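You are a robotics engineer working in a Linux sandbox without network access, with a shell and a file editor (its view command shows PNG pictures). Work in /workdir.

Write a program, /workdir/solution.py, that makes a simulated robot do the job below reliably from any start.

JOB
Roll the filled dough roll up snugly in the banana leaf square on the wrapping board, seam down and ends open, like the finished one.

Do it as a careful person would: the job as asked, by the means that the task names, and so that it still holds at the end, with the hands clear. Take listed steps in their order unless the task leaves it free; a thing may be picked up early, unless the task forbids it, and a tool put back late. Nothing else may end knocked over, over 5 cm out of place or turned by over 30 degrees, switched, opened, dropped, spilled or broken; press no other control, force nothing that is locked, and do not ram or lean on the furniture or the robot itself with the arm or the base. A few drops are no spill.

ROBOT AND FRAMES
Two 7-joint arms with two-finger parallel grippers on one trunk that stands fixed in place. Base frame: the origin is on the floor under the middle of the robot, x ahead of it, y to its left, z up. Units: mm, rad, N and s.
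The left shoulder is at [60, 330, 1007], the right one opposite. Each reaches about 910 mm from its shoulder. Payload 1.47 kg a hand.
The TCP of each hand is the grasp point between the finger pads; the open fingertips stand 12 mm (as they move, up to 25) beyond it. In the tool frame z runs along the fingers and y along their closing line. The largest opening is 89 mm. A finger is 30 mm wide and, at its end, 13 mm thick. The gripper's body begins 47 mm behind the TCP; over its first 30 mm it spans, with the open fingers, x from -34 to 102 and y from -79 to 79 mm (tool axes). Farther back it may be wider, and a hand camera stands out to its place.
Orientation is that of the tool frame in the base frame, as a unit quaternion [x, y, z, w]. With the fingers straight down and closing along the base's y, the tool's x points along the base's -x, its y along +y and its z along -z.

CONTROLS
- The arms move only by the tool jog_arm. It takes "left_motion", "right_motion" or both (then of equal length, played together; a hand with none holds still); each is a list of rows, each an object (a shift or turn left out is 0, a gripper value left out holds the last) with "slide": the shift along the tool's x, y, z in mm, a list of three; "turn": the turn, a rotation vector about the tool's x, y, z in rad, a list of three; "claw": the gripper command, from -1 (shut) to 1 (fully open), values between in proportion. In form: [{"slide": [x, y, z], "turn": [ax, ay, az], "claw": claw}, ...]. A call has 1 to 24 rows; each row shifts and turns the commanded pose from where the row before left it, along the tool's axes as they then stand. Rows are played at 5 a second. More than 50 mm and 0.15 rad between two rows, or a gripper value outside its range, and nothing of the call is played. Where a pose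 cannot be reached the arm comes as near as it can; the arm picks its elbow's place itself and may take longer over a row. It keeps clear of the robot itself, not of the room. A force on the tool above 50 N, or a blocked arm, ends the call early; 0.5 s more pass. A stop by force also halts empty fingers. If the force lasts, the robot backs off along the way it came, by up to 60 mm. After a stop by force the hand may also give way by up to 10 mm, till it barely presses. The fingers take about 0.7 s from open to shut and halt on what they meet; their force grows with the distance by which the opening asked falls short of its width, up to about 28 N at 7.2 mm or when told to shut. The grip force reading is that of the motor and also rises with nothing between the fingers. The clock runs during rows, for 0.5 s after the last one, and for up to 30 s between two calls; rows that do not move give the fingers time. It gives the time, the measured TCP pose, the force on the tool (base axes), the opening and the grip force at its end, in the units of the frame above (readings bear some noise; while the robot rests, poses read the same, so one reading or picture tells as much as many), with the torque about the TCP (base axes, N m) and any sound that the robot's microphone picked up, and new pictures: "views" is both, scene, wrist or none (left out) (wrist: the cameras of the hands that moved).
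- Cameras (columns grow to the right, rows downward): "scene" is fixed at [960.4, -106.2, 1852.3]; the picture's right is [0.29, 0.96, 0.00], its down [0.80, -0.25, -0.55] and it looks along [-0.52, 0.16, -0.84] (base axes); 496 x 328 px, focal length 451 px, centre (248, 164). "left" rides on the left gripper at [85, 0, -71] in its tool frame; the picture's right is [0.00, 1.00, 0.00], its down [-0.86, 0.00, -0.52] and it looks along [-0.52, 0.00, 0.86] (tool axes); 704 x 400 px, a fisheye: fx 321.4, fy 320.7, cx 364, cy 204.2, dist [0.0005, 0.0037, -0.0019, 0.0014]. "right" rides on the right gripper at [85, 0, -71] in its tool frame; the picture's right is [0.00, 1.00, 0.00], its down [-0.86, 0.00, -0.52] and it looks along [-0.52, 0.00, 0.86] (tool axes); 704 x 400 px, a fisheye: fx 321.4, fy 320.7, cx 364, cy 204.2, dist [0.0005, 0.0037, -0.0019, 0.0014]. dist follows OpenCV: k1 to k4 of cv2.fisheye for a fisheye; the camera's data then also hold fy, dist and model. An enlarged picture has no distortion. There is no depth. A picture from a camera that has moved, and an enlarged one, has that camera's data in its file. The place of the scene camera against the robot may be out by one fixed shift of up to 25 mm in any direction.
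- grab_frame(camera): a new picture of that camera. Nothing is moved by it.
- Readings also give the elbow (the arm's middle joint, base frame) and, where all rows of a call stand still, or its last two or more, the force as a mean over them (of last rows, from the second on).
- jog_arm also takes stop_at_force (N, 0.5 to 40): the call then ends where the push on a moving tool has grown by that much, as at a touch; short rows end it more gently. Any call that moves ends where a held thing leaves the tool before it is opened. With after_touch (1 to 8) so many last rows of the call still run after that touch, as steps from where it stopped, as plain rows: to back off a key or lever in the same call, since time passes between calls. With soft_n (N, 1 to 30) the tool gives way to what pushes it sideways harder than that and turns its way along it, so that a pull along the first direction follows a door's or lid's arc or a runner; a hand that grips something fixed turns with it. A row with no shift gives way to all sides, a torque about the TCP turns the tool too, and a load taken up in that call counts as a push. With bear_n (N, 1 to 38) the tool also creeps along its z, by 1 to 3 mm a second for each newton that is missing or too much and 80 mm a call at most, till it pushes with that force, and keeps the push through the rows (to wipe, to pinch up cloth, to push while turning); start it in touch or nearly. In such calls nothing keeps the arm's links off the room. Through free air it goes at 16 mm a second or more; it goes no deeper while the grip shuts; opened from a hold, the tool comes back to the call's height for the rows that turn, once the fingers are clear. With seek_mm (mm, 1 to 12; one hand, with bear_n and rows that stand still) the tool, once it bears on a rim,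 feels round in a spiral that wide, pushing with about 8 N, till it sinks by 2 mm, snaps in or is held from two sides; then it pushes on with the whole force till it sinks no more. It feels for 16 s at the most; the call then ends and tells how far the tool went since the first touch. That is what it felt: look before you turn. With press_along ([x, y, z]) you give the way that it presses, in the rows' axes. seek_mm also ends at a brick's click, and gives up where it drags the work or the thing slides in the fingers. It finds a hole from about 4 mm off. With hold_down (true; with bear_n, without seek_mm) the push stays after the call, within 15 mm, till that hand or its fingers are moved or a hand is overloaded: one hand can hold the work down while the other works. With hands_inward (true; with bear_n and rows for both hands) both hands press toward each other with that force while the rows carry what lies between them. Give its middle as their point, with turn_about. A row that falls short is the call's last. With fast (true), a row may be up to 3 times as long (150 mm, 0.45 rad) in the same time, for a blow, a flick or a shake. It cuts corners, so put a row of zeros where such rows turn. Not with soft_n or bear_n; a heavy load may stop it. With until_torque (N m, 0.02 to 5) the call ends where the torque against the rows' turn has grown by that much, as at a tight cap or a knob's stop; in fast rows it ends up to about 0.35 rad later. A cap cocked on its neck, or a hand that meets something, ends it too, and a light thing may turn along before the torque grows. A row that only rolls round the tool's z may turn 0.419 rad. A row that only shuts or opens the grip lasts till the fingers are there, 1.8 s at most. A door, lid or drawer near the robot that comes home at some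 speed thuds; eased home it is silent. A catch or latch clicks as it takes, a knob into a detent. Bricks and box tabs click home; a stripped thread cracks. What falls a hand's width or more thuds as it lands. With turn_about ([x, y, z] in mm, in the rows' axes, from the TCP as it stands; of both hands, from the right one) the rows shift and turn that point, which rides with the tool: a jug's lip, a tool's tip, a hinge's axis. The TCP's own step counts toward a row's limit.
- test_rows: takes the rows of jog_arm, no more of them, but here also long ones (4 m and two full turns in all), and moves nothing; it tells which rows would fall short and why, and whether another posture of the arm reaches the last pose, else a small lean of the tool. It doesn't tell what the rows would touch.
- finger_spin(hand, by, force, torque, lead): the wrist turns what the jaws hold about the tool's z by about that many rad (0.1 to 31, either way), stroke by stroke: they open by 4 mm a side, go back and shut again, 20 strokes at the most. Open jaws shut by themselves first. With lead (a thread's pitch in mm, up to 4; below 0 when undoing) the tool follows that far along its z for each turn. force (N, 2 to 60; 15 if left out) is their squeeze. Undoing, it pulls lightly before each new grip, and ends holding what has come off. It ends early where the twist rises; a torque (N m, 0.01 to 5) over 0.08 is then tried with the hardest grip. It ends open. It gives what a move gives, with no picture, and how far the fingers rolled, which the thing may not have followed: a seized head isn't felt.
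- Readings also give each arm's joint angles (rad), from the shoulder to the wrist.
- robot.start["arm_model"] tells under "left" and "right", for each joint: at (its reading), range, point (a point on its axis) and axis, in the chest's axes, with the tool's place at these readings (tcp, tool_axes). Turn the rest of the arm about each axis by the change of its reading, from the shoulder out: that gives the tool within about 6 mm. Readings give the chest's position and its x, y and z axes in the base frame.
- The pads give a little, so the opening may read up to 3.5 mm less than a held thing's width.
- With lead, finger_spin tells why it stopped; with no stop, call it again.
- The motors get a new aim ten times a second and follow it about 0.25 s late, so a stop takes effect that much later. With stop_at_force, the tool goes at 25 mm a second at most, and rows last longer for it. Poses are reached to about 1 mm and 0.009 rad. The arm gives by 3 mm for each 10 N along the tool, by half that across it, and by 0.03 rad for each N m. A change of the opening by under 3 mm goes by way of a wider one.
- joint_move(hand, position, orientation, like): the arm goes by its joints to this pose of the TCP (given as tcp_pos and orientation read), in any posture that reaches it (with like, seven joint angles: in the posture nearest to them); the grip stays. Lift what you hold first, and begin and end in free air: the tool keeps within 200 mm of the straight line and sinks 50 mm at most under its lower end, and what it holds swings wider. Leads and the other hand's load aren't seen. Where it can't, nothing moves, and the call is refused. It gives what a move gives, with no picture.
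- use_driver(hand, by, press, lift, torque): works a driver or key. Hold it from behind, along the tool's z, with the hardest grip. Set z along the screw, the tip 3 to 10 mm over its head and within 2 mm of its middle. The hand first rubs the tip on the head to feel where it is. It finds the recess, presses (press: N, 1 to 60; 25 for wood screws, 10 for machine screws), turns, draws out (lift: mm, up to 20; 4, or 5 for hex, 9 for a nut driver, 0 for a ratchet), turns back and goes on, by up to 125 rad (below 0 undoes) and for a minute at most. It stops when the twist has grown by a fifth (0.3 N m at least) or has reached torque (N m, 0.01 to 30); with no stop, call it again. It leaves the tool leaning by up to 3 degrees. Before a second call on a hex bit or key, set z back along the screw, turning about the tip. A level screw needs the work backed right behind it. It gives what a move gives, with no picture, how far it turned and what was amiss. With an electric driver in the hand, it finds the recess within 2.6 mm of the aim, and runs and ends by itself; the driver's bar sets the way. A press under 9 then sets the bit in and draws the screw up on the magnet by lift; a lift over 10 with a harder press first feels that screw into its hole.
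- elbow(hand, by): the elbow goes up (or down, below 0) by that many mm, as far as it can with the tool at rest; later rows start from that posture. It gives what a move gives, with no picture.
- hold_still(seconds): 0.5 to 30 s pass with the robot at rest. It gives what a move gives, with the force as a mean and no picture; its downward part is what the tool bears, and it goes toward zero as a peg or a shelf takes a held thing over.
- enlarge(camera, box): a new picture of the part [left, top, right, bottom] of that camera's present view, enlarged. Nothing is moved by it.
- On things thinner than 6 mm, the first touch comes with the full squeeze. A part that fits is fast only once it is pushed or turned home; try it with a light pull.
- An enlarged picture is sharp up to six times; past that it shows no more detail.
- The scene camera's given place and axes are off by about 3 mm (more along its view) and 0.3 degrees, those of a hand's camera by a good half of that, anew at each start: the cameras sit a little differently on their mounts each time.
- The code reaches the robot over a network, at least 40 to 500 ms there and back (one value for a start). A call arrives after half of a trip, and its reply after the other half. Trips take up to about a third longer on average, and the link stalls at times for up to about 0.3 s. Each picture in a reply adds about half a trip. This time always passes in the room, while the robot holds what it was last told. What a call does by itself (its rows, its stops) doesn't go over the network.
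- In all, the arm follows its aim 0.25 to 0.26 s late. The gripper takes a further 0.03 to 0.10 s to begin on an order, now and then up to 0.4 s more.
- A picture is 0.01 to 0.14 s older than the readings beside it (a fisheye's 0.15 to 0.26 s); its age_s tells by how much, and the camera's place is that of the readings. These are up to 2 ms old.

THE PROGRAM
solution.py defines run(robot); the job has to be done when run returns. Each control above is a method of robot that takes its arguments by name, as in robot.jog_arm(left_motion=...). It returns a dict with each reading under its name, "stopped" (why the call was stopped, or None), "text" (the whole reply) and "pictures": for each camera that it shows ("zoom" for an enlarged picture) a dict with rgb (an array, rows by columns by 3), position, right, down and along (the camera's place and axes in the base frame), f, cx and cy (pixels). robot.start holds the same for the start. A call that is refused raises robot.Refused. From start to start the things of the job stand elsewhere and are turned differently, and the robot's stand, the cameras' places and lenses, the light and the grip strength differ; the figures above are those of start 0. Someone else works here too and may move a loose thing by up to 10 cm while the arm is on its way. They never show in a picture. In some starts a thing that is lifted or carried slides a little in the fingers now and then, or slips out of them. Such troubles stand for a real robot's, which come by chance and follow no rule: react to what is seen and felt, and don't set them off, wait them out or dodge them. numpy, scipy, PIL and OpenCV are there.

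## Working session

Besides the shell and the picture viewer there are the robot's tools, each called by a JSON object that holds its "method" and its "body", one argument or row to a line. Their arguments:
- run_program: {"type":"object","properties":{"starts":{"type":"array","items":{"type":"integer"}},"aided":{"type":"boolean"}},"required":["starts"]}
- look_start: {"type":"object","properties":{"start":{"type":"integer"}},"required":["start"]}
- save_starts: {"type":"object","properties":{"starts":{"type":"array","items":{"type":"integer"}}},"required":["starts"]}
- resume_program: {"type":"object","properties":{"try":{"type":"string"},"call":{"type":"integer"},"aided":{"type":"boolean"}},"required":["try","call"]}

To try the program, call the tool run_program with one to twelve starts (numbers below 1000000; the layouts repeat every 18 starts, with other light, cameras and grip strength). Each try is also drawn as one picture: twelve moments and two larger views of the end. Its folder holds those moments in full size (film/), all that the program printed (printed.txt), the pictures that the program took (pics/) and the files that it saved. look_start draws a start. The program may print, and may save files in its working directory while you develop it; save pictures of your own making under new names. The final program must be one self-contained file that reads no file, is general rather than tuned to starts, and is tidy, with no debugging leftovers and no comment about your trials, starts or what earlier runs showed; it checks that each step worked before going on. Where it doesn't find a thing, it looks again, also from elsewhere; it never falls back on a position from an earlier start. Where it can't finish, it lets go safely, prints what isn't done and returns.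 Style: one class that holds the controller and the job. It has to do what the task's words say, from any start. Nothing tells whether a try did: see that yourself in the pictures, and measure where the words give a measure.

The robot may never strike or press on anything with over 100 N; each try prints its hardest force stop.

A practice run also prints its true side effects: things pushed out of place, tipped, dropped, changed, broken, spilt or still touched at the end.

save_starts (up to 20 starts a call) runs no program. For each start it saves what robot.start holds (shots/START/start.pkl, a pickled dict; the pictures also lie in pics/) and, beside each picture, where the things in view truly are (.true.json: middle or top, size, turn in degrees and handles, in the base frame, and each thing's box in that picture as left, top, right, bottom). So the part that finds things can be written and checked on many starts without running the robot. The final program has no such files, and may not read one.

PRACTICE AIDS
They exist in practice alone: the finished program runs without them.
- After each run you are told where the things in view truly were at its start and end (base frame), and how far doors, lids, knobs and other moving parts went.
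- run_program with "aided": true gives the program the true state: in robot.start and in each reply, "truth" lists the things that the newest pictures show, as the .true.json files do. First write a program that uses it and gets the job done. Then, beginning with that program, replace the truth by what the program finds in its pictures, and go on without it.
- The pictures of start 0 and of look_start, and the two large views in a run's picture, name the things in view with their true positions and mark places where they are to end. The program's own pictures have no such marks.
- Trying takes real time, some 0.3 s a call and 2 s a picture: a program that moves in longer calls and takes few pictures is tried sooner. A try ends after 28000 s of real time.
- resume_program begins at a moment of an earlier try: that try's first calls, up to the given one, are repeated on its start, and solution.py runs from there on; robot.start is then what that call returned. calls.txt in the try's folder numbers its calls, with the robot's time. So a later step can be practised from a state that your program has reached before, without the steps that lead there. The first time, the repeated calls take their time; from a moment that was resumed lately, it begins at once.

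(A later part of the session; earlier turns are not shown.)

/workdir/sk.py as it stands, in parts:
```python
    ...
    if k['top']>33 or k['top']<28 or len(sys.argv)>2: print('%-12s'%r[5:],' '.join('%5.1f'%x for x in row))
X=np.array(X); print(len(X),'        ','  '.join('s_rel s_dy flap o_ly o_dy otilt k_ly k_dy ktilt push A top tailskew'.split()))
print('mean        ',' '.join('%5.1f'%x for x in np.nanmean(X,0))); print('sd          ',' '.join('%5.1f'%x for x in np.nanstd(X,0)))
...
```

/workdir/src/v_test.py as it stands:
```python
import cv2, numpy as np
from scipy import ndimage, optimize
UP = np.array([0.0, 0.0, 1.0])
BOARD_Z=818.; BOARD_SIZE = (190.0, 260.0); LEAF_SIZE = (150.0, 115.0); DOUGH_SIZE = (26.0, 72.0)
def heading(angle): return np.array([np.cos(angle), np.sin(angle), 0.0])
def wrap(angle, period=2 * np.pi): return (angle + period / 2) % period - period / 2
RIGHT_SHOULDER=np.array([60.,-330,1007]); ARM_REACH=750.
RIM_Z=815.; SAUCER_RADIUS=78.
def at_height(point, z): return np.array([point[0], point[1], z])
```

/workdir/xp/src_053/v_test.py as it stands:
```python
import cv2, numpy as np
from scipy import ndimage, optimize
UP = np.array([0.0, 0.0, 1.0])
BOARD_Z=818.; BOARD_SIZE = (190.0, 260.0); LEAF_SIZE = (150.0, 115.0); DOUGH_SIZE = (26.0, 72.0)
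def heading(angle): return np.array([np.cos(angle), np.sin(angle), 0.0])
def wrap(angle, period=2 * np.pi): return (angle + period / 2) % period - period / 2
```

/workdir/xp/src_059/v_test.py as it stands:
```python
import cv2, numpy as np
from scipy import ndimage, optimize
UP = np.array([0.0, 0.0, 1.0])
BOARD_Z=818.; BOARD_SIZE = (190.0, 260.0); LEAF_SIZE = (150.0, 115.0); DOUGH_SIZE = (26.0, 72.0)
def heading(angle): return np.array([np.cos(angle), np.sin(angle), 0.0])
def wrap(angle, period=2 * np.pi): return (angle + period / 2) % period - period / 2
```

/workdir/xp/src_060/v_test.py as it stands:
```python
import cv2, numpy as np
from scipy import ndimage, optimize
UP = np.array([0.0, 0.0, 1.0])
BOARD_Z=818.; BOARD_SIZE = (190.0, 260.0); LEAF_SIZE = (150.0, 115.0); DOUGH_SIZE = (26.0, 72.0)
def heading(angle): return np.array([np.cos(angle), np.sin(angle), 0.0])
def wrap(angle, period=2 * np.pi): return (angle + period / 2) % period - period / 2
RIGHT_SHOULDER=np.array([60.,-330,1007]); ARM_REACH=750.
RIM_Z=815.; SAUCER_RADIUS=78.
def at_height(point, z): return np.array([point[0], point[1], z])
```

{"method": "run_program", "body": {
  "starts": [4,5,14,15,0,6,12,10,22,33,25,27],
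  "aided": true
}}

```text
start 4: the program ran to its end; ended at 243 s after 148 calls; force stops 0; side effects: none; picture: runs/061_start4/film.png
truly, at the start (base frame, mm): banana leaf square middle [636.0, -62.0, 818.0]; filled dough roll middle [520.0, 202.0, 808.0], turned 119.0 degrees; blue saucer middle [449.0, 140.0, 808.0], turned 139.0 degrees; wrapping board middle [638.0, -59.0, 809.0], turned -44.0 degrees; starch tub lid middle [728.0, 163.0, 897.0], turned 135.0 degrees; steel mixing bowl middle [651.0, 368.0, 845.0], turned 135.0 degrees
truly, at the end (base frame, mm): banana leaf square middle [594.0, -111.0, 823.0]; filled dough roll middle [609.0, -94.0, 827.0], turned -44.0 degrees; wrapping board middle [638.0, -59.0, 809.0], turned -44.0 degrees; blue saucer middle [449.0, 140.0, 808.0], turned 139.0 degrees; finished leaf roll middle [817.0, -237.0, 815.0], turned -53.0 degrees; starch tub lid middle [728.0, 163.0, 897.0], turned 135.0 degrees; white saucer middle [817.0, -237.0, 808.0], turned 135.0 degrees; starch tub middle [728.0, 163.0, 850.0], turned 135.0 degrees; steel mixing bowl middle [651.0, 368.0, 845.0], turned 135.0 degrees; bean tub lid middle [824.0, 279.0, 897.0], turned 135.0 degrees; bean tub middle [824.0, 279.0, 850.0], turned 135.0 degrees
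variant {'KEEP': [(7, 19, 20.5)], 'ARC': 30, 'SKEW': -0.035}
cal [1.  1.3 0. ]
hold [3. 1. 0.] 68.0
overh  t169 (-22 -61 -3) (84 -61 11) (-23 54 -3) (89 55 9) top 32 D [73.2 -1.7  9. ] y0 t2
K0     t172 (-22 -61 -3) (87 -61 14) (-23 54 -3) (88 55 5) top 35 D [73.2 -1.7  9. ] y0 t1
let    t199 (55 -61 8) (128 -60 0) (53 54 7) (126 56 3) top 19 D [73.2 -1.7  9. ] y0 t1
grip   t222 (61 -60 10) (124 -60 0) (58 55 9) (124 56 0) top 25 D [73.9 -1.  10. ] y1 t14
roll t242 c 27.5 w 74 (-24 -58 -19) (65 -61 10) (-21 57 -18) (66 54 12) top 24 D [52.  -1.4  9. ] y0 t1
SETBACK the roll has come open

start 5: the program ran to its end; ended at 315 s after 159 calls; force stops 0; side effects: none; picture: runs/061_start5/film.png
truly, at the start (base frame, mm): banana leaf square middle [652.0, -128.0, 818.0]; filled dough roll middle [389.0, -14.0, 808.0], turned -65.0 degrees; blue saucer middle [470.0, 39.0, 808.0], turned 135.0 degrees; starch tub lid middle [728.0, 92.0, 897.0], turned 135.0 degrees; steel mixing bowl middle [651.0, 297.0, 845.0], turned 135.0 degrees; starch tub middle [728.0, 92.0, 850.0], turned 135.0 degrees
truly, at the end (base frame, mm): banana leaf square middle [632.0, -158.0, 830.0]; filled dough roll middle [628.0, -162.0, 827.0], turned 142.0 degrees; wrapping board middle [654.0, -125.0, 809.0], turned -38.0 degrees; blue saucer middle [470.0, 39.0, 808.0], turned 135.0 degrees; finished leaf roll middle [817.0, -308.0, 815.0], turned -53.0 degrees; white saucer middle [817.0, -308.0, 808.0], turned 135.0 degrees; starch tub lid middle [728.0, 92.0, 897.0], turned 135.0 degrees; starch tub middle [728.0, 92.0, 850.0], turned 135.0 degrees; steel mixing bowl middle [651.0, 297.0, 845.0], turned 135.0 degrees; bean tub lid middle [824.0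, 209.0, 897.0], turned 135.0 degrees; bean tub middle [824.0, 209.0, 850.0], turned 135.0 degrees
variant {'KEEP': [(7, 19, 20.5), (7, 8, 20.5)], 'ARC': 30, 'SKEW': -0.035}
cal [ 0.4 -0.3 -0. ]
hold [0. 0. 0.] 68.0
overh  t183 (-21 -60 -2) (88 -59 10) (-21 55 -2) (88 55 10) top 28 D [72.4 -0.8  9. ] y1 t8
K0     t187 (-21 -60 -2) (89 -59 9) (-21 55 -2) (87 55 11) top 27 D [72.4 -0.8  9. ] y1 t10
K1     t190 (-21 -60 -2) (90 -59 5) (-21 55 -2) (89 56 7) top 27 D [75.2 -1.1  9. ] y1 t5
let    t221 (59 -60 10) (124 -60 0) (56 55 10) (125 56 0) top 21 D [75.2 -1.1  9. ] y1 t6
grip   t247 (57 -59 15) (114 -62 0) (58 55 12) (121 53 0) top 23 D [71.6 -1.4 10. ] y0 t9
roll t270 c 57.5 w 43 (34 -59 12) (77 -60 5) (34 56 9) (82 54 5) top 23 D [51.6 -1.9  9. ] y0 t4
roll t313 c 59.5 w 48 (33 -59 11) (82 -61 18) (34 56 9) (84 54 17) top 23 D [51.6 -1.9  9. ] y0 t5
SETBACK the roll has come open

start 14: the program ran to its end; ended at 386 s after 187 calls; force stops 0; side effects: none; picture: runs/061_start14/film.png
truly, at the start (base frame, mm): banana leaf square middle [666.0, -33.0, 818.0]; filled dough roll middle [390.0, 218.0, 808.0], turned -123.0 degrees; blue saucer middle [441.0, 132.0, 808.0], turned 121.0 degrees; steel mixing bowl middle [651.0, 368.0, 845.0], turned 135.0 degrees; starch tub lid middle [728.0, 163.0, 897.0], turned 135.0 degrees; starch tub middle [728.0, 163.0, 850.0], turned 135.0 degrees
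truly, at the end (base frame, mm): banana leaf square middle [638.0, -63.0, 828.0]; filled dough roll middle [635.0, -63.0, 827.0], turned -51.0 degrees; wrapping board middle [668.0, -32.0, 809.0], turned -52.0 degrees; blue saucer middle [442.0, 132.0, 808.0], turned 121.0 degrees; starch tub lid middle [728.0, 163.0, 897.0], turned 135.0 degrees; starch tub middle [728.0, 163.0, 850.0], turned 135.0 degrees; finished leaf roll middle [817.0, -237.0, 815.0], turned -53.0 degrees; white saucer middle [817.0, -237.0, 808.0], turned 135.0 degrees; steel mixing bowl middle [651.0, 368.0, 845.0], turned 135.0 degrees; bean tub lid middle [824.0, 279.0, 897.0], turned 135.0 degrees; bean tub middle [824.0, 279.0, 850.0], turned 135.0 degrees
variant {'KEEP': [(7, 19, 20.5), (7, 8, 20.5)], 'ARC': 30, 'SKEW': -0.035}
cal [-1.1  0.8  0. ]
hold [-3.  2.  0.] 68.0
   STOP t52 stopped in row 5 (right hand): the held thing left the tool; the comma carry pick_dough
   hold? False 68.3 0.1 stopped in row 5 (right hand): the held thing left the tool; t 52.5
   hold? False 68.3 0.1 stopped in row 5 (right hand): the held thing left the tool; t 52.5
The dough is not in the hand; looking for it again.
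   STOP t62 out of reach look_from wide_views
   REACH right [ -0.   2. -26.] [0.426, 0.986, 0.15, 0.339, -0.131, 1.82, -1.768] look_from
hold [-3.  2.  0.] 68.0
overh  t254 (-19 -60 -2) (86 -61 6) (-17 56 -1) (90 54 10) top 31 D [73.4 -0.3  9. ] y0 t7
K0     t257 (-19 -60 -2) (86 -61 11) (-17 56 -1) (88 54 10) top 33 D [73.4 -0.3  9. ] y0 t7
K1     t261 (-19 -60 -2) (90 -62 13) (-17 56 -1) (87 54 6) top 32 D [73.4 -0.3  9. ] y0 t7
let    t292 (56 -59 14) (120 -55 7) (52 55 4) (112 60 8) top 21 D [73.4 -0.3  9. ] y0 t7
grip   t319 (59 -62 8) (115 -60 0) (56 54 12) (116 55 1) top 23 D [72.1 -1.9  9. ] y0 t11
roll t341 c 53.0 w 34 (39 -62 14) (70 -64 10) (34 53 12) (72 56 7) top 24 D [52.3 -2.8  9. ] y1 t7
roll t385 c 52.5 w 34 (37 -62 12) (69 -64 10) (34 53 11) (71 55 9) top 22 D [52.3 -2.8  9. ] y1 t2
DONE

start 15: the program ran to its end; ended at 269 s after 162 calls; force stops 0; side effects: none; picture: runs/061_start15/film.png
truly, at the start (base frame, mm): banana leaf square middle [614.0, -174.0, 818.0]; filled dough roll middle [342.0, 28.0, 808.0], turned 63.0 degrees; starch tub lid middle [693.0, 57.0, 897.0], turned 135.0 degrees; blue saucer middle [435.0, 4.0, 808.0], turned 135.0 degrees; starch tub middle [693.0, 57.0, 850.0], turned 135.0 degrees; steel mixing bowl middle [615.0, 262.0, 845.0], turned 135.0 degrees; wrapping board middle [616.0, -172.0, 809.0], turned -42.0 degrees; bean tub lid middle [788.0, 173.0, 897.0], turned 135.0 degrees
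truly, at the end (base frame, mm): banana leaf square middle [572.0, -222.0, 823.0]; filled dough roll middle [587.0, -206.0, 827.0], turned -42.0 degrees; blue saucer middle [435.0, 4.0, 808.0], turned 135.0 degrees; wrapping board middle [616.0, -172.0, 809.0], turned -42.0 degrees; finished leaf roll middle [781.0, -343.0, 815.0], turned -53.0 degrees; white saucer middle [781.0, -343.0, 808.0], turned 135.0 degrees; starch tub lid middle [693.0, 57.0, 897.0], turned 135.0 degrees; starch tub middle [693.0, 57.0, 850.0], turned 135.0 degrees; steel mixing bowl middle [615.0, 262.0, 845.0], turned 135.0 degrees; bean tub lid middle [788.0, 173.0, 897.0], turned 135.0 degrees; bean tub middle [788.0, 173.0, 850.0], turned 135.0 degrees
variant {'KEEP': [(7, 19, 20.5)], 'ARC': 30, 'SKEW': -0.035}
cal [ 0.5  1.1 -0. ]
hold [0. 0. 0.] 68.0
   hold? False 68.3 0.1 None t 45.7
The dough is not in the hand; looking for it again.
overh  t198 (-20 -62 -2) (86 -58 11) (-23 53 -3) (91 57 8) top 32 D [73.7 -1.8  9. ] y0 t3
K0     t200 (-20 -62 -2) (87 -58 10) (-23 53 -3) (87 56 11) top 33 D [73.7 -1.8  9. ] y0 t3
let    t226 (57 -60 8) (128 -58 0) (53 55 8) (125 57 4) top 18 D [74.5 -1.2  9. ] y0 t3
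grip   t248 (60 -59 9) (128 -60 1) (60 55 11) (128 56 1) top 19 D [74.5 -1.2  9. ] y0 t13
roll t268 c 27.5 w 73 (-22 -58 -18) (65 -60 10) (-20 57 -18) (67 54 9) top 22 D [51.1 -2.1  9. ] y0 t1
SETBACK the roll has come open

start 0: the program ran to its end; ended at 344 s after 181 calls; force stops 0; side effects: none; picture: runs/061_start0/film.png
truly, at the start (base frame, mm): banana leaf square middle [597.0, 21.0, 818.0]; filled dough roll middle [439.0, 258.0, 813.0], turned -118.0 degrees; blue saucer middle [428.0, 241.0, 808.0], turned 124.0 degrees; starch tub lid middle [658.0, 233.0, 897.0], turned 135.0 degrees; starch tub middle [658.0, 233.0, 850.0], turned 135.0 degrees; steel mixing bowl middle [580.0, 438.0, 845.0], turned 135.0 degrees; wrapping board middle [599.0, 23.0, 809.0], turned -45.0 degrees; bean tub lid middle [753.0, 350.0, 897.0], turned 135.0 degrees
truly, at the end (base frame, mm): banana leaf square middle [567.0, -7.0, 827.0]; filled dough roll middle [564.0, -5.0, 827.0], turned 135.0 degrees; wrapping board middle [599.0, 23.0, 809.0], turned -45.0 degrees; blue saucer middle [428.0, 241.0, 808.0], turned 124.0 degrees; starch tub lid middle [658.0, 233.0, 897.0], turned 135.0 degrees; starch tub middle [658.0, 233.0, 850.0], turned 135.0 degrees; finished leaf roll middle [746.0, -166.0, 815.0], turned -53.0 degrees; white saucer middle [746.0, -166.0, 808.0], turned 135.0 degrees; steel mixing bowl middle [580.0, 438.0, 845.0], turned 135.0 degrees; bean tub lid middle [753.0, 350.0, 897.0], turned 135.0 degrees; bean tub middle [753.0, 350.0, 850.0], turned 135.0 degrees
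variant {'KEEP': [(7, 19, 20.5)], 'ARC': 30, 'SKEW': -0.035}
cal [-0.1 -0.3 -0. ]
overh  t222 (-20 -62 -2) (86 -60 11) (-22 53 -2) (88 55 8) top 32 D [72.  -0.4  9. ] y1 t8
K0     t225 (-20 -62 -2) (89 -61 7) (-22 53 -2) (86 55 9) top 33 D [72.  -0.4  9. ] y1 t8
let    t254 (58 -61 15) (121 -59 2) (53 54 13) (117 56 0) top 21 D [74.8 -0.5  9. ] y2 t7
grip   t279 (58 -60 1) (122 -56 0) (52 54 7) (118 57 0) top 21 D [74.8  1.   9. ] y0 t14
roll t300 c 51.5 w 30 (36 -60 8) (69 -60 6) (33 53 7) (66 55 6) top 22 D [52.2 -0.4  9. ] y-1 t6
roll t343 c 52.0 w 30 (36 -61 8) (70 -61 5) (33 53 7) (66 55 6) top 22 D [52.2 -0.4  9. ] y0 t5
DONE

start 6: the program ran to its end; ended at 257 s after 136 calls; force stops 0; side effects: none; picture: runs/061_start6/film.png
truly, at the start (base frame, mm): banana leaf square middle [628.0, -74.0, 818.0]; filled dough roll middle [356.0, 176.0, 808.0], turned -162.0 degrees; blue saucer middle [435.0, 74.0, 808.0], turned 135.0 degrees; wrapping board middle [630.0, -72.0, 809.0], turned -47.0 degrees; starch tub lid middle [693.0, 127.0, 897.0], turned 135.0 degrees; steel mixing bowl middle [615.0, 332.0, 845.0], turned 135.0 degrees; starch tub middle [693.0, 127.0, 850.0], turned 135.0 degrees; finished leaf roll middle [781.0, -272.0, 815.0], turned -53.0 degrees; white saucer middle [781.0, -272.0, 808.0], turned 135.0 degrees
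truly, at the end (base frame, mm): banana leaf square middle [599.0, -100.0, 828.0]; filled dough roll middle [598.0, -103.0, 827.0], turned 134.0 degrees; blue saucer middle [435.0, 74.0, 808.0], turned 135.0 degrees; wrapping board middle [630.0, -72.0, 809.0], turned -47.0 degrees; starch tub lid middle [693.0, 127.0, 897.0], turned 135.0 degrees; starch tub middle [693.0, 127.0, 850.0], turned 135.0 degrees; finished leaf roll middle [781.0, -272.0, 815.0], turned -53.0 degrees; white saucer middle [781.0, -272.0, 808.0], turned 135.0 degrees; steel mixing bowl middle [615.0, 332.0, 845.0], turned 135.0 degrees; bean tub lid middle [788.0, 244.0, 897.0], turned 135.0 degrees; bean tub middle [788.0, 244.0, 850.0], turned 135.0 degrees
variant {'KEEP': [(7, 19, 20.5), (7, 8, 20.5)], 'ARC': 30, 'SKEW': -0.035}
cal [-1.1  0.4  0. ]
   hold? False 21.7 0.0 None t 55.0
The dough is not in the hand; looking for it again.
overh  t137 (-18 -60 -1) (88 -58 11) (-22 55 -2) (86 57 10) top 31 D [72.9 -0.5  9. ] y2 t7
K0     t140 (-18 -60 -1) (89 -58 10) (-22 55 -2) (86 57 10) top 34 D [72.9 -0.5  9. ] y2 t7
K1     t143 (-18 -60 -1) (92 -58 12) (-22 55 -2) (84 57 5) top 29 D [72.9 -0.5  9. ] y2 t7
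let    t171 (57 -58 14) (121 -54 4) (51 57 9) (113 61 1) top 21 D [72.9 -0.5  9. ] y2 t7
grip   t194 (61 -59 7) (118 -58 0) (55 56 10) (122 58 0) top 26 D [73.  -1.9  9. ] y1 t20
roll t214 c 52.0 w 33 (38 -60 8) (68 -60 2) (33 56 14) (71 57 9) top 28 D [52.5 -3.3  9. ] y1 t0
roll t256 c 52.5 w 34 (37 -59 7) (68 -60 2) (33 56 13) (71 57 8) top 26 D [51.7 -2.6  9. ] y1 t0
DONE

start 12: the program ran to its end; ended at 205 s after 115 calls; force stops 0; side effects: none; picture: runs/061_start12/film.png
truly, at the start (base frame, mm): banana leaf square middle [590.0, -64.0, 818.0]; filled dough roll middle [419.0, 151.0, 813.0], turned -136.0 degrees; steel mixing bowl middle [580.0, 368.0, 845.0], turned 135.0 degrees; starch tub lid middle [658.0, 163.0, 897.0], turned 135.0 degrees; starch tub middle [658.0, 163.0, 850.0], turned 135.0 degrees; blue saucer middle [388.0, 143.0, 808.0], turned 127.0 degrees; bean tub lid middle [753.0, 279.0, 897.0], turned 135.0 degrees; bean tub middle [753.0, 279.0, 850.0], turned 135.0 degrees; soup spoon middle [725.0, 456.0, 809.0], turned 139.0 degrees; wrapping board middle [592.0, -61.0, 809.0], turned -43.0 degrees
truly, at the end (base frame, mm): banana leaf square middle [585.0, -77.0, 834.0]; wrapping board middle [592.0, -62.0, 809.0], turned -43.0 degrees; blue saucer middle [388.0, 143.0, 808.0], turned 127.0 degrees; starch tub lid middle [658.0, 163.0, 897.0], turned 135.0 degrees; finished leaf roll middle [746.0, -237.0, 815.0], turned -53.0 degrees; white saucer middle [746.0, -237.0, 808.0], turned 135.0 degrees; starch tub middle [658.0, 163.0, 850.0], turned 135.0 degrees; steel mixing bowl middle [580.0, 368.0, 845.0], turned 135.0 degrees; bean tub lid middle [753.0, 279.0, 897.0], turned 135.0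 degrees; bean tub middle [753.0, 279.0, 850.0], turned 135.0 degrees
variant {'KEEP': [(7, 19, 20.5), (7, 8, 20.5)], 'ARC': 30, 'SKEW': -0.035}
cal [-3.3  1.5  0. ]
overh  t142 (-14 -66 0) (86 -61 12) (-19 49 -1) (85 53 8) top 38 D [70.6 -2.7  9. ] y1 t8
K0     t145 (-14 -67 0) (86 -61 13) (-20 48 -1) (84 53 10) top 38 D [70.6 -2.7  9. ] y2 t12
K1     t148 (-14 -67 0) (87 -61 11) (-20 48 -1) (85 53 8) top 40 D [72.  -2.8  9. ] y2 t7
let    t178 (70 -65 12) (138 -57 32) (59 49 7) (123 56 33) top 36 D [84.7 -3.2  9. ] y5 t3
grip   t202 (56 -66 9) (137 -59 1) (53 49 10) (125 54 19) top 20 D [77.6 -4.4  9. ] y3 t10
   STOP t204 stopped in row 2 (right hand): the held thing left the tool; the comma carry set_on_seam
   hold? False 21.2 0.2 stopped in row 2 (right hand): the held thing left the tool; t 204.4
   hold? False 21.2 0.2 stopped in row 2 (right hand): the held thing left the tool; t 204.4
SETBACK the roll slipped from the fingers

start 10: the program ran to its end; ended at 257 s after 148 calls; force stops 0; side effects: leaf square is still touched; picture: runs/061_start10/film.png
truly, at the start (base frame, mm): banana leaf square middle [435.0, -150.0, 818.0]; filled dough roll middle [384.0, 150.0, 813.0], turned 57.0 degrees; wrapping board middle [438.0, -150.0, 809.0], turned -106.0 degrees; blue saucer middle [406.0, 137.0, 808.0], turned 89.0 degrees; finished leaf roll middle [410.0, -395.0, 815.0], turned -98.0 degrees; starch tub lid middle [630.0, -50.0, 897.0], turned 90.0 degrees; white saucer middle [410.0, -395.0, 808.0], turned 90.0 degrees; starch tub middle [630.0, -50.0, 850.0], turned 90.0 degrees
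truly, at the end (base frame, mm): banana leaf square middle [431.0, -146.0, 830.0]; filled dough roll middle [420.0, -141.0, 827.0], turned -79.0 degrees; wrapping board middle [438.0, -150.0, 809.0], turned -106.0 degrees; starch tub lid middle [630.0, -50.0, 897.0], turned 90.0 degrees; blue saucer middle [406.0, 137.0, 808.0], turned 89.0 degrees; starch tub middle [630.0, -50.0, 850.0], turned 90.0 degrees; finished leaf roll middle [410.0, -395.0, 815.0], turned -98.0 degrees; white saucer middle [410.0, -395.0, 808.0], turned 90.0 degrees; bean tub lid middle [780.0, -35.0, 897.0], turned 90.0 degrees; bean tub middle [780.0, -35.0, 850.0], turned 90.0 degrees
variant {'KEEP': [(7, 19, 20.5)], 'ARC': 30, 'SKEW': -0.035}
cal [-0.3  0.6  0. ]
   hold? False 21.9 0.0 None t 41.5
The dough is not in the hand; looking for it again.
overh  t191 (-12 -85 -3) (78 -57 16) (-41 27 -14) (79 61 12) top 60 D [63.6  0.3  9. ] y-2 t8
K0     t193 (-9 -88 -2) (83 -57 12) (-43 21 -13) (77 61 11) top 58 D [63.6  0.3  9. ] y1 t8
let    t222 (131 -62 47) (35 38 12) (57 72 13) (147 3 27) top 48 D [75.4  2.8  9. ] y33 t13
grip   t255 (121 -65 30) (43 43 19) (66 78 12) (152 2 7) top 31 D [79.   4.9  8. ] y26 t10
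   STOP t256 stopped in row 2 (right hand): the held thing left the tool; the comma carry set_on_seam
   hold? False 23.3 0.1 stopped in row 2 (right hand): the held thing left the tool; t 256.7
   hold? False 23.3 0.1 stopped in row 2 (right hand): the held thing left the tool; t 256.7
SETBACK the roll slipped from the fingers

start 22: the program ran to its end; ended at 295 s after 152 calls; force stops 0; side effects: none; picture: runs/061_start22/film.png
truly, at the start (base frame, mm): banana leaf square middle [636.0, -62.0, 818.0]; filled dough roll middle [520.0, 202.0, 808.0], turned 119.0 degrees; blue saucer middle [449.0, 140.0, 808.0], turned 139.0 degrees; starch tub lid middle [728.0, 163.0, 897.0], turned 135.0 degrees; steel mixing bowl middle [651.0, 368.0, 845.0], turned 135.0 degrees; starch tub middle [728.0, 163.0, 850.0], turned 135.0 degrees; wrapping board middle [638.0, -59.0, 809.0], turned -44.0 degrees; bean tub lid middle [824.0, 279.0, 897.0], turned 135.0 degrees; bean tub middle [824.0, 279.0, 850.0], turned 135.0 degrees
truly, at the end (base frame, mm): banana leaf square middle [611.0, -92.0, 828.0]; filled dough roll middle [610.0, -93.0, 827.0], turned -43.0 degrees; wrapping board middle [638.0, -59.0, 809.0], turned -44.0 degrees; blue saucer middle [449.0, 140.0, 808.0], turned 139.0 degrees; finished leaf roll middle [817.0, -237.0, 815.0], turned -53.0 degrees; starch tub lid middle [728.0, 163.0, 897.0], turned 135.0 degrees; white saucer middle [817.0, -237.0, 808.0], turned 135.0 degrees; starch tub middle [728.0, 163.0, 850.0], turned 135.0 degrees; steel mixing bowl middle [651.0, 368.0, 845.0], turned 135.0 degrees; bean tub lid middle [824.0, 279.0, 897.0], turned 135.0 degrees; bean tub middle [824.0, 279.0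, 850.0], turned 135.0 degrees
variant {'KEEP': [], 'ARC': 33, 'SKEW': -0.035}
cal [-1.6  1.5  0. ]
hold [3. 1. 0.] 68.0
overh  t177 (-20 -60 -1) (84 -60 7) (-20 55 -1) (89 55 8) top 32 D [71.7 -0.7  9. ] y0 t9
let    t205 (55 -59 13) (117 -56 4) (50 55 6) (112 58 4) top 20 D [71.7 -0.7  9. ] y0 t8
grip   t230 (56 -59 3) (114 -58 0) (57 55 13) (117 56 0) top 21 D [72.4 -1.4  9. ] y0 t9
roll t250 c 50.5 w 32 (34 -60 5) (66 -61 9) (34 55 14) (69 57 6) top 23 D [51.9 -1.9  9. ] y1 t4
roll t293 c 50.5 w 29 (34 -60 5) (67 -61 9) (34 55 14) (69 57 6) top 22 D [51.9 -1.9  9. ] y1 t5
DONE

start 33: the program ran to its end; ended at 221 s after 119 calls; force stops 0; side effects: leaf square is still touched; picture: runs/061_start33/film.png
truly, at the start (base frame, mm): banana leaf square middle [614.0, -174.0, 818.0]; filled dough roll middle [342.0, 28.0, 808.0], turned 63.0 degrees; wrapping board middle [616.0, -172.0, 809.0], turned -42.0 degrees; blue saucer middle [435.0, 4.0, 808.0], turned 135.0 degrees; starch tub lid middle [693.0, 57.0, 897.0], turned 135.0 degrees; steel mixing bowl middle [615.0, 262.0, 845.0], turned 135.0 degrees; finished leaf roll middle [781.0, -343.0, 815.0], turned -53.0 degrees; white saucer middle [781.0, -343.0, 808.0], turned 135.0 degrees; starch tub middle [693.0, 57.0, 850.0], turned 135.0 degrees
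truly, at the end (base frame, mm): banana leaf square middle [606.0, -184.0, 827.0]; filled dough roll middle [602.0, -182.0, 827.0], turned 146.0 degrees; wrapping board middle [616.0, -172.0, 809.0], turned -42.0 degrees; blue saucer middle [435.0, 4.0, 808.0], turned 135.0 degrees; finished leaf roll middle [781.0, -343.0, 815.0], turned -53.0 degrees; white saucer middle [781.0, -343.0, 808.0], turned 135.0 degrees; starch tub middle [693.0, 57.0, 850.0], turned 135.0 degrees; starch tub lid middle [693.0, 57.0, 897.0], turned 135.0 degrees; bean tub middle [788.0, 173.0, 850.0], turned 135.0 degrees; steel mixing bowl middle [615.0, 262.0, 845.0], turned 135.0 degrees
variant {'KEEP': [], 'ARC': 33, 'SKEW': -0.035}
cal [-3.1 -0.3  0. ]
hold [0. 0. 0.] 68.0
   STOP t55 stopped in row 8 (right hand): the held thing left the tool; the comma carry lay_dough
   hold? False 68.6 0.0 stopped in row 8 (right hand): the held thing left the tool; t 55.5
   hold? False 68.6 0.0 stopped in row 8 (right hand): the held thing left the tool; t 55.5
The dough is not in the hand; looking for it again.
overh  t170 (-18 -60 -1) (82 -60 13) (-18 55 -1) (84 55 9) top 34 D [69.5  0.3  9. ] y-1 t12
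let    t197 (60 -61 11) (116 -56 8) (46 53 5) (104 59 6) top 21 D [75.3  2.8  9. ] y8 t3
   hold? False 22.8 3.2 None t 220.4
SETBACK the fingers missed the roll

start 25: the program ran to its end; ended at 384 s after 195 calls; force stops 0; side effects: none; picture: runs/061_start25/film.png
truly, at the start (base frame, mm): banana leaf square middle [615.0, -92.0, 818.0]; filled dough roll middle [498.0, 108.0, 813.0], turned 114.0 degrees; wrapping board middle [617.0, -90.0, 809.0], turned -42.0 degrees; blue saucer middle [455.0, 86.0, 808.0], turned 137.0 degrees; starch tub lid middle [693.0, 127.0, 897.0], turned 135.0 degrees; starch tub middle [693.0, 127.0, 850.0], turned 135.0 degrees; finished leaf roll middle [781.0, -272.0, 815.0], turned -53.0 degrees; steel mixing bowl middle [615.0, 332.0, 845.0], turned 135.0 degrees; white saucer middle [781.0, -272.0, 808.0], turned 135.0 degrees
truly, at the end (base frame, mm): banana leaf square middle [584.0, -124.0, 828.0]; filled dough roll middle [582.0, -125.0, 827.0], turned -42.0 degrees; blue saucer middle [455.0, 86.0, 808.0], turned 137.0 degrees; wrapping board middle [617.0, -90.0, 809.0], turned -42.0 degrees; finished leaf roll middle [781.0, -272.0, 815.0], turned -53.0 degrees; white saucer middle [781.0, -272.0, 808.0], turned 135.0 degrees; starch tub lid middle [693.0, 127.0, 897.0], turned 135.0 degrees; starch tub middle [693.0, 127.0, 850.0], turned 135.0 degrees; steel mixing bowl middle [615.0, 332.0, 845.0], turned 135.0 degrees; bean tub lid middle [788.0, 244.0, 897.0], turned 135.0 degrees; bean tub middle [788.0, 244.0, 850.0], turned 135.0 degrees
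variant {'KEEP': [], 'ARC': 33, 'SKEW': -0.035}
cal [ 1.  -0.2  0. ]
   hold? False 23.2 2.4 None t 45.1
The dough is not in the hand; looking for it again.
   hold? False 23.6 1.8 None t 77.7
The dough is not in the hand; looking for it again.
   STOP t111 stopped in row 4 (right hand): the held thing left the tool; the comma carry pick_dough
   hold? False 21.9 0.0 stopped in row 4 (right hand): the held thing left the tool; t 111.9
   hold? False 21.9 0.0 stopped in row 4 (right hand): the held thing left the tool; t 111.9
The dough is not in the hand; looking for it again.
nudged
overh  t268 (-18 -59 -1) (86 -57 7) (-20 56 -1) (90 58 8) top 31 D [73.1  1.2  9. ] y2 t6
let    t295 (56 -57 10) (115 -58 9) (51 57 8) (114 57 5) top 21 D [73.1  1.2  9. ] y2 t6
grip   t319 (57 -57 9) (116 -56 7) (53 57 8) (117 59 4) top 21 D [71.7  1.3  9. ] y0 t16
roll t340 c 48.0 w 30 (32 -57 8) (64 -57 14) (33 56 14) (66 58 3) top 28 D [49.7  0.3  9. ] y0 t2
roll t383 c 48.0 w 33 (30 -58 5) (65 -57 13) (31 57 11) (66 58 3) top 24 D [47.6  1.2  9. ] y0 t8
DONE

start 27: the program ran to its end; ended at 262 s after 139 calls; force stops 0; side effects: none; picture: runs/061_start27/film.png
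truly, at the start (base frame, mm): banana leaf square middle [615.0, -148.0, 818.0]; filled dough roll middle [461.0, 132.0, 813.0], turned 16.0 degrees; blue saucer middle [468.0, 86.0, 808.0], turned 129.0 degrees; steel mixing bowl middle [615.0, 262.0, 845.0], turned 135.0 degrees; starch tub lid middle [693.0, 57.0, 897.0], turned 135.0 degrees; starch tub middle [693.0, 57.0, 850.0], turned 135.0 degrees; wrapping board middle [617.0, -146.0, 809.0], turned -47.0 degrees; bean tub lid middle [788.0, 173.0, 897.0], turned 135.0 degrees; bean tub middle [788.0, 173.0, 850.0], turned 135.0 degrees
truly, at the end (base frame, mm): banana leaf square middle [585.0, -186.0, 826.0]; filled dough roll middle [584.0, -182.0, 827.0], turned -46.0 degrees; wrapping board middle [617.0, -146.0, 809.0], turned -47.0 degrees; blue saucer middle [468.0, 86.0, 808.0], turned 129.0 degrees; starch tub lid middle [693.0, 57.0, 897.0], turned 135.0 degrees; starch tub middle [693.0, 57.0, 850.0], turned 135.0 degrees; finished leaf roll middle [781.0, -343.0, 815.0], turned -53.0 degrees; white saucer middle [781.0, -343.0, 808.0], turned 135.0 degrees; steel mixing bowl middle [615.0, 262.0, 845.0], turned 135.0 degrees; bean tub lid middle [788.0, 173.0, 897.0], turned 135.0 degrees; bean tub middle [788.0, 173.0, 850.0], turned 135.0 degrees
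variant {'KEEP': [], 'ARC': 33, 'SKEW': -0.035}
cal [-1.8  2.5 -0. ]
nudged
overh  t147 (-21 -66 -2) (85 -62 11) (-24 50 -3) (90 53 8) top 35 D [73.2 -1.8  9. ] y0 t3
let    t173 (59 -63 10) (126 -64 17) (56 51 12) (126 50 7) top 26 D [73.2 -1.8  9. ] y0 t1
grip   t200 (60 -63 8) (122 -65 0) (58 51 8) (124 50 3) top 23 D [73.2 -1.8  9. ] y1 t10
roll t220 c 43.5 w 44 (17 -57 19) (64 -63 11) (24 53 3) (63 52 12) top 24 D [47.  -2.1  9. ] y2 t4
roll t261 c 43.0 w 44 (18 -58 12) (65 -64 10) (24 53 3) (63 51 12) top 22 D [47.  -2.1  9. ] y1 t4
DONE
```

```bash
cd /workdir && python3 pv.py '061_start4,061_start15,061_start5,061_start12,061_start10,061_start33,061_start27,061_start22' overh,let,left,grip,see_roll,roll
```

```text
(no output)
```

View /workdir/m.png

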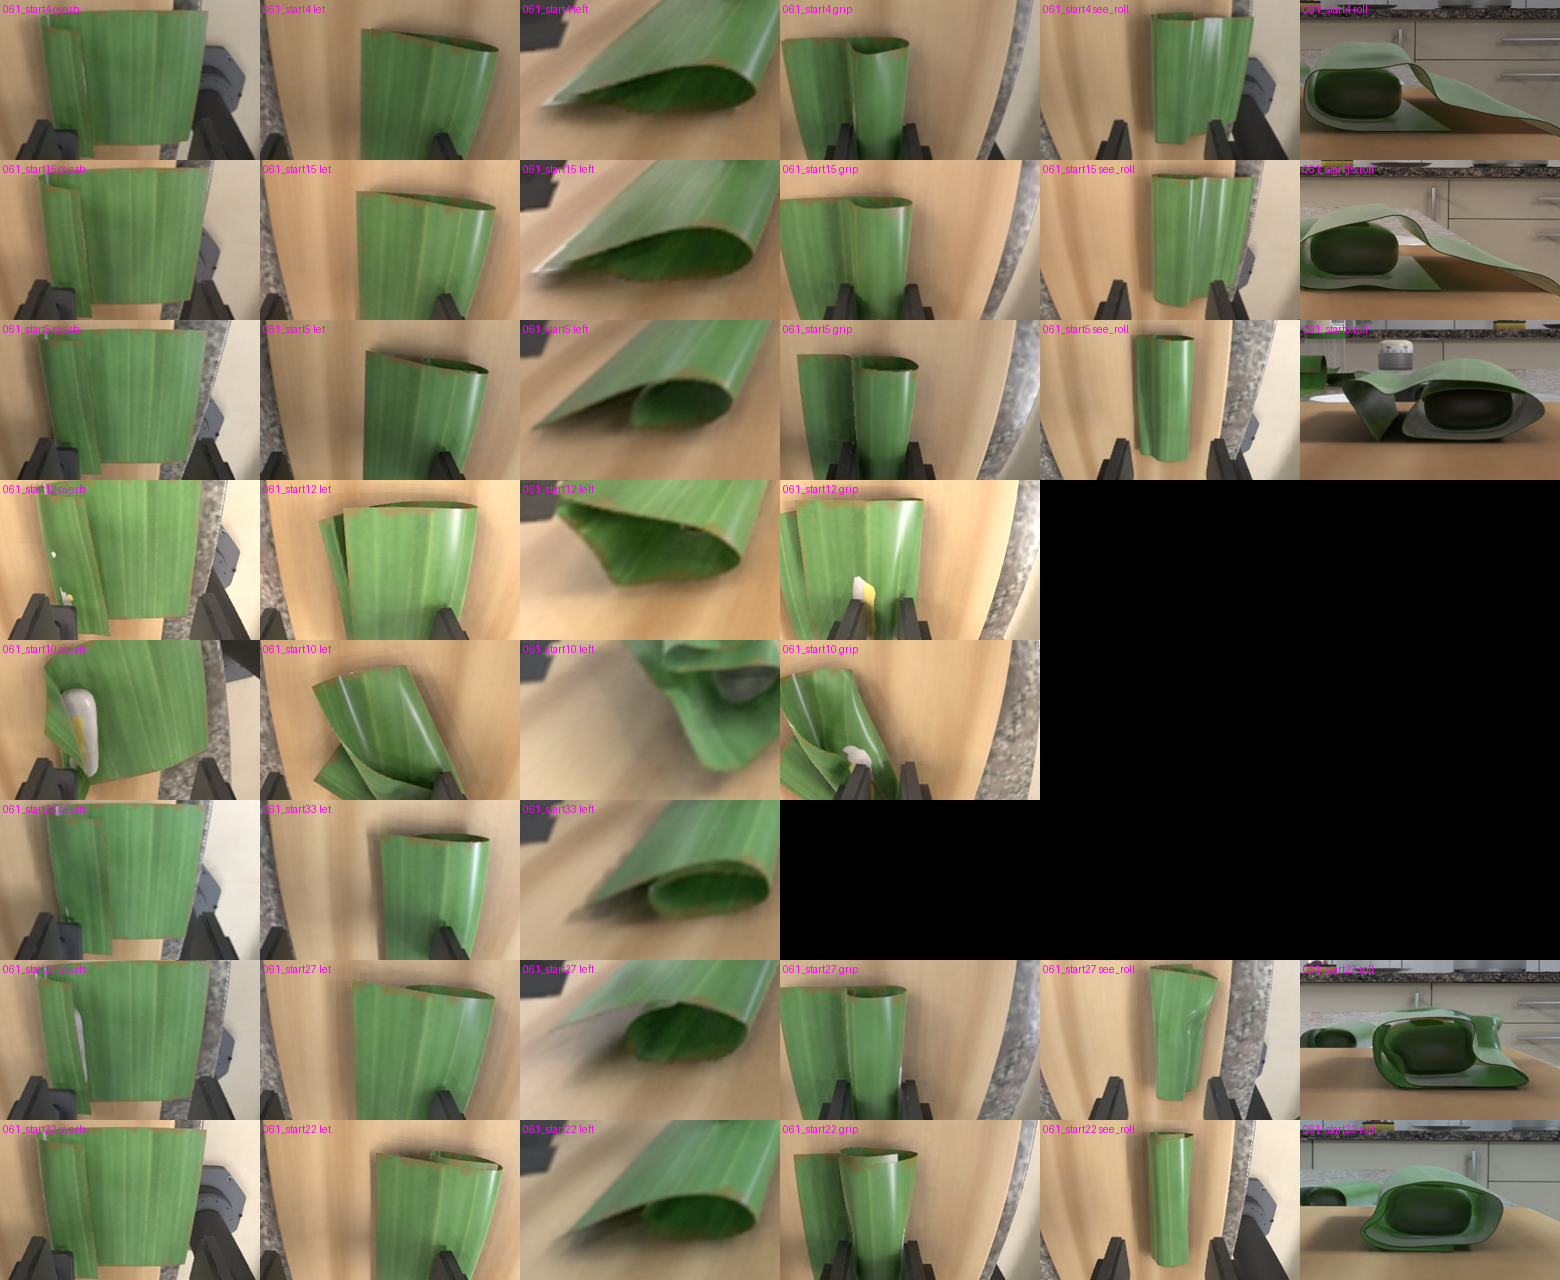

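```bash
cd /workdir && ls xp *.py *.md *.txt 2>/dev/null | tr '\n' ' '; echo; ls runs/061_start10; sed -i 's/k\[.top.\],ts\]/k["top"],ts,k["C"][:,1].mean(),k["D"][1]]/; s/A top tailskew/A top tailskew leafv doughv/' sk.py; python3 sk.py '057*,058*,059*,060*,061*'; cat t2.py
```

```text
bl.py e1.py e10.py e11.py e12.py e13.py e14.py e15.py e16.py e17.py e18.py e19.py e2.py e20.py e21.py e22.py e23.py e3.py e4.py e5.py e6.py e7.py e8.py e9.py kin.py kk.py km.py lib.py mont.py ov.py post.py pv.py reach.py res.py rv.py sk.py sm.py sm2.py solution.py st.py strip.py t1.py t2.py t3.py tg.py tw.py vt1.py vt2.py vt3.py vt4.py vt5.py vt6.py vt7.py  xp: base.py d_job_040.py d_job_045.py d_job_047.py d_job_048.py d_job_049.py d_job_050.py d_job_051.py d_job_052.py d_job_053.py src_053 src_059 src_060 x1.py x2.py x3.py x4.py 
calls.txt
film
film.png
k00_wide_views.pkl
k01_calibrate.pkl
k02_calibrate.pkl
k03_survey.pkl
k04_locate_dough.pkl
k05_locate_dough.pkl
k06_survey.pkl
k07_wide_views.pkl
k08_wide_views.pkl
k09_wide_views.pkl
k10_locate_dough.pkl
k11_locate_dough.pkl
k12_lay_dough.pkl
k13_survey.pkl
k14_locate_dough.pkl
k15_locate_dough.pkl
k16_lay_dough.pkl
k17_survey.pkl
k18_survey.pkl
k19_dough_on_leaf.pkl
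k20_overh.pkl
k21_K0.pkl
k22_left.pkl
k23_let.pkl
k24_grip.pkl
pics
printed.txt
solution.py
057_start10   -1.6   2.3  54.7  -0.3   1.4   9.0  -0.3   1.4   9.0   0.0  57.4  34.0   6.4  -3.3  -1.0
057_start6    -1.1   1.0  57.3  -1.9  -0.0   3.0  -3.7  -2.0  11.0  -2.8  62.8  37.0  23.0   1.7  -0.4
058_start3    -1.6   1.9  54.5   0.7   2.9   8.0  -0.7   0.9   7.0  -2.1  58.4  27.0   0.0  -0.5  -0.4
060_start24   -1.1   1.9  56.9  -0.2   1.9   3.0  -0.2   0.9   4.0  -0.7  60.2  27.0   7.3  -0.6   0.2
060_start30   -0.9   1.1  56.7  -0.7   0.2   3.0  -1.8   0.2   9.0  -2.1  61.0  38.0  14.9   0.6  -1.3
060_start35   -1.4   1.1  53.4   2.6  -0.9   1.0   2.2  -1.9   1.0   0.0  57.4  26.0  -3.3  -4.9  -0.8
061_start10    1.8  -2.7  56.7  17.4   1.4   9.0  14.4  -1.6   8.0  -8.8  59.6  60.0 -112.4 -13.4   0.3
061_start12    1.1  -1.8  56.3   2.4   2.2   4.0   2.4   1.2   8.0  -2.8  62.8  38.0  14.8  -6.2  -2.7
061_start27    2.2  -1.9  54.1   1.5   0.2   3.0   1.5   0.2   3.0   0.0  54.0  35.0  -0.6  -6.2  -1.8
061_start33    1.2  -1.1  58.5  -0.5   0.1   2.0  -0.1  -0.9  12.0  -3.6  62.8  34.0  11.8  -2.4   0.3
55          s_rel  s_dy  flap  o_ly  o_dy  otilt  k_ly  k_dy  ktilt  push  A  top  tailskew  leafv  doughv
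mean          -0.1   0.3  55.4  -0.4   0.8   5.4  -0.6   0.5   5.9  -0.5  57.7  31.8   6.0  -1.7  -1.1
sd             1.2   1.2   1.4   2.9   0.9   3.0   2.6   1.0   3.1   1.4   2.4   4.5  17.5   2.6   1.1
corr k_ly     0.38 -0.43  0.06  0.98  0.14  0.24  1.00 -0.14  0.20 -0.66  0.03  0.66 -0.79 -0.84  0.27
corr A       -0.13  0.06  0.57  0.06 -0.10  0.07  0.03 -0.27  0.34 -0.43  1.00  0.17  0.07 -0.00  0.10
corr top      0.29 -0.39  0.17  0.71  0.06  0.10  0.66 -0.30  0.25 -0.78  0.17  1.00 -0.74 -0.61  0.04
corr tail    -0.26  0.32  0.02 -0.84 -0.05 -0.12 -0.79  0.32  0.03  0.68  0.07 -0.74  1.00  0.65 -0.19
import pickle,glob,numpy as np,sys
from PIL import Image,ImageDraw
exec(open('src/v_test.py').read()+open('src/a2_pictures.py').read())
fs=sum([sorted(glob.glob(p)) for p in sys.argv[1:]],[])
N=Image.new('RGB',(528*3,300*-(-len(fs)//3)))
for i,f in enumerate(fs):
    d=pickle.load(open(f,'rb')); im=Image.fromarray(d['pic']['rgb']).resize((528,300)); ImageDraw.Draw(im).text((3,3),f[5:],fill=(255,0,255)); N.paste(im,(i%3*528,i//3*300))
N.save('m.png')
```

View /workdir/runs/061_start10/film.png

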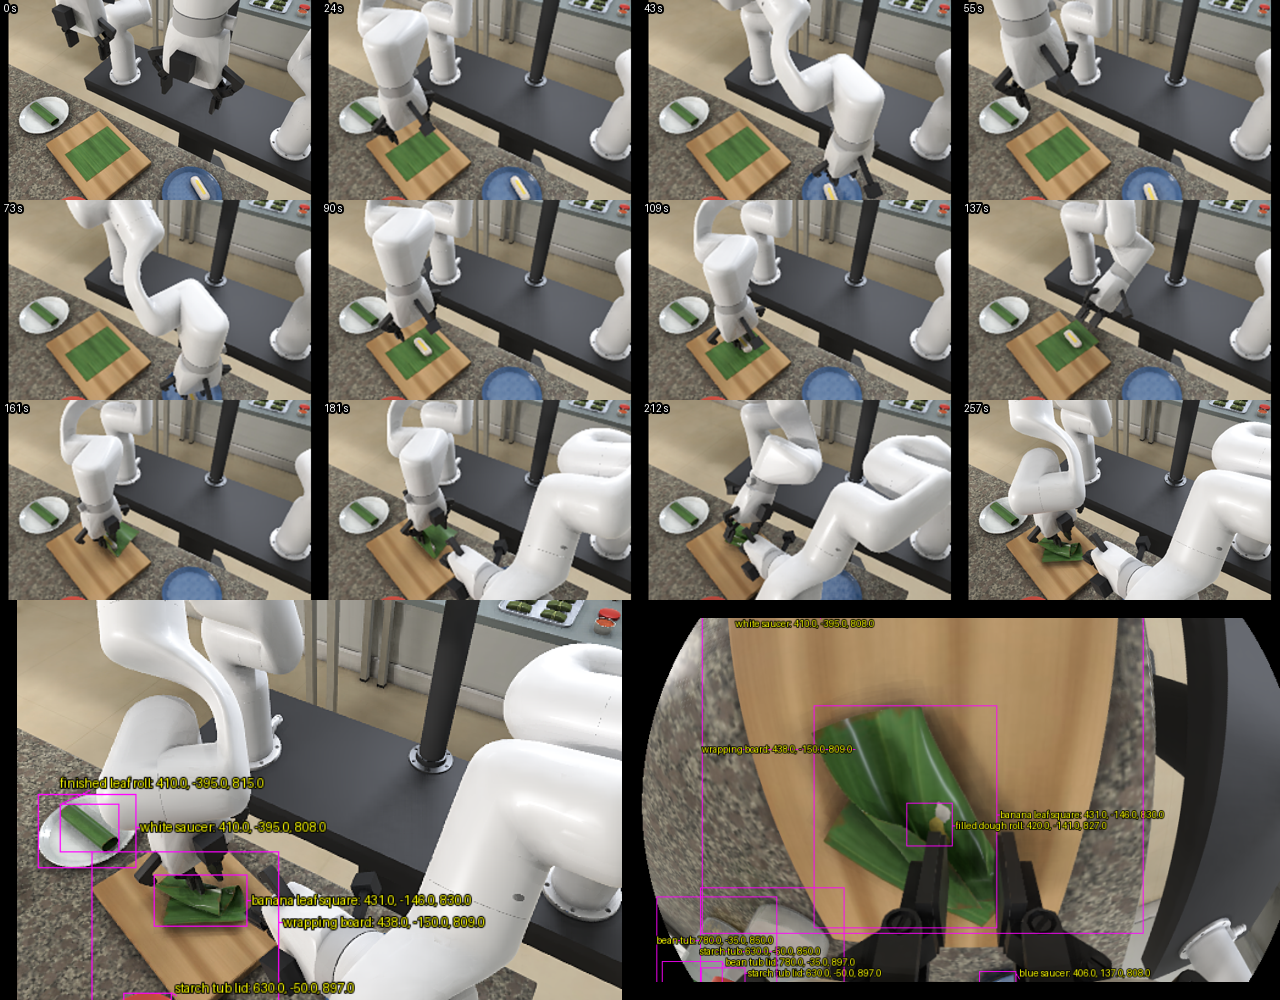

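```bash
cd /workdir && python3 t2.py 'runs/061_start10/k1[89]*' 'runs/061_start10/k20*' 'runs/061_start12/k*dough_on*' 'runs/061_start27/k*dough_on*' 'runs/061_start33/k*dough_on*' 'runs/060_start30/k*dough_on*' 'runs/061_start22/k*dough_on*' 'runs/061_start5/k*dough_on*'; tail -75 runs/061_start10/calls.txt | head -30 | cut -c1-200
```

```text
74 131.9 s grab_frame
75 136.7 s jog_arm
76 138.1 s jog_arm
77 139.1 s jog_arm
78 141.4 s jog_arm
79 143.2 s jog_arm
80 145.4 s jog_arm
81 147.7 s jog_arm
82 149.6 s jog_arm
83 150.8 s jog_arm
84 152.1 s jog_arm
85 153.1 s jog_arm
86 154.2 s jog_arm
87 156.6 s jog_arm
88 159.0 s jog_arm
89 161.3 s jog_arm
90 162.9 s jog_arm
91 163.9 s jog_arm
92 166.2 s jog_arm
93 166.3 s grab_frame
94 167.7 s jog_arm
95 168.9 s jog_arm
96 170.1 s jog_arm
97 171.4 s jog_arm
98 172.6 s jog_arm
99 174.2 s jog_arm
100 175.2 s jog_arm
101 181.0 s joint_move
102 181.8 s jog_arm
103 184.3 s jog_arm
```

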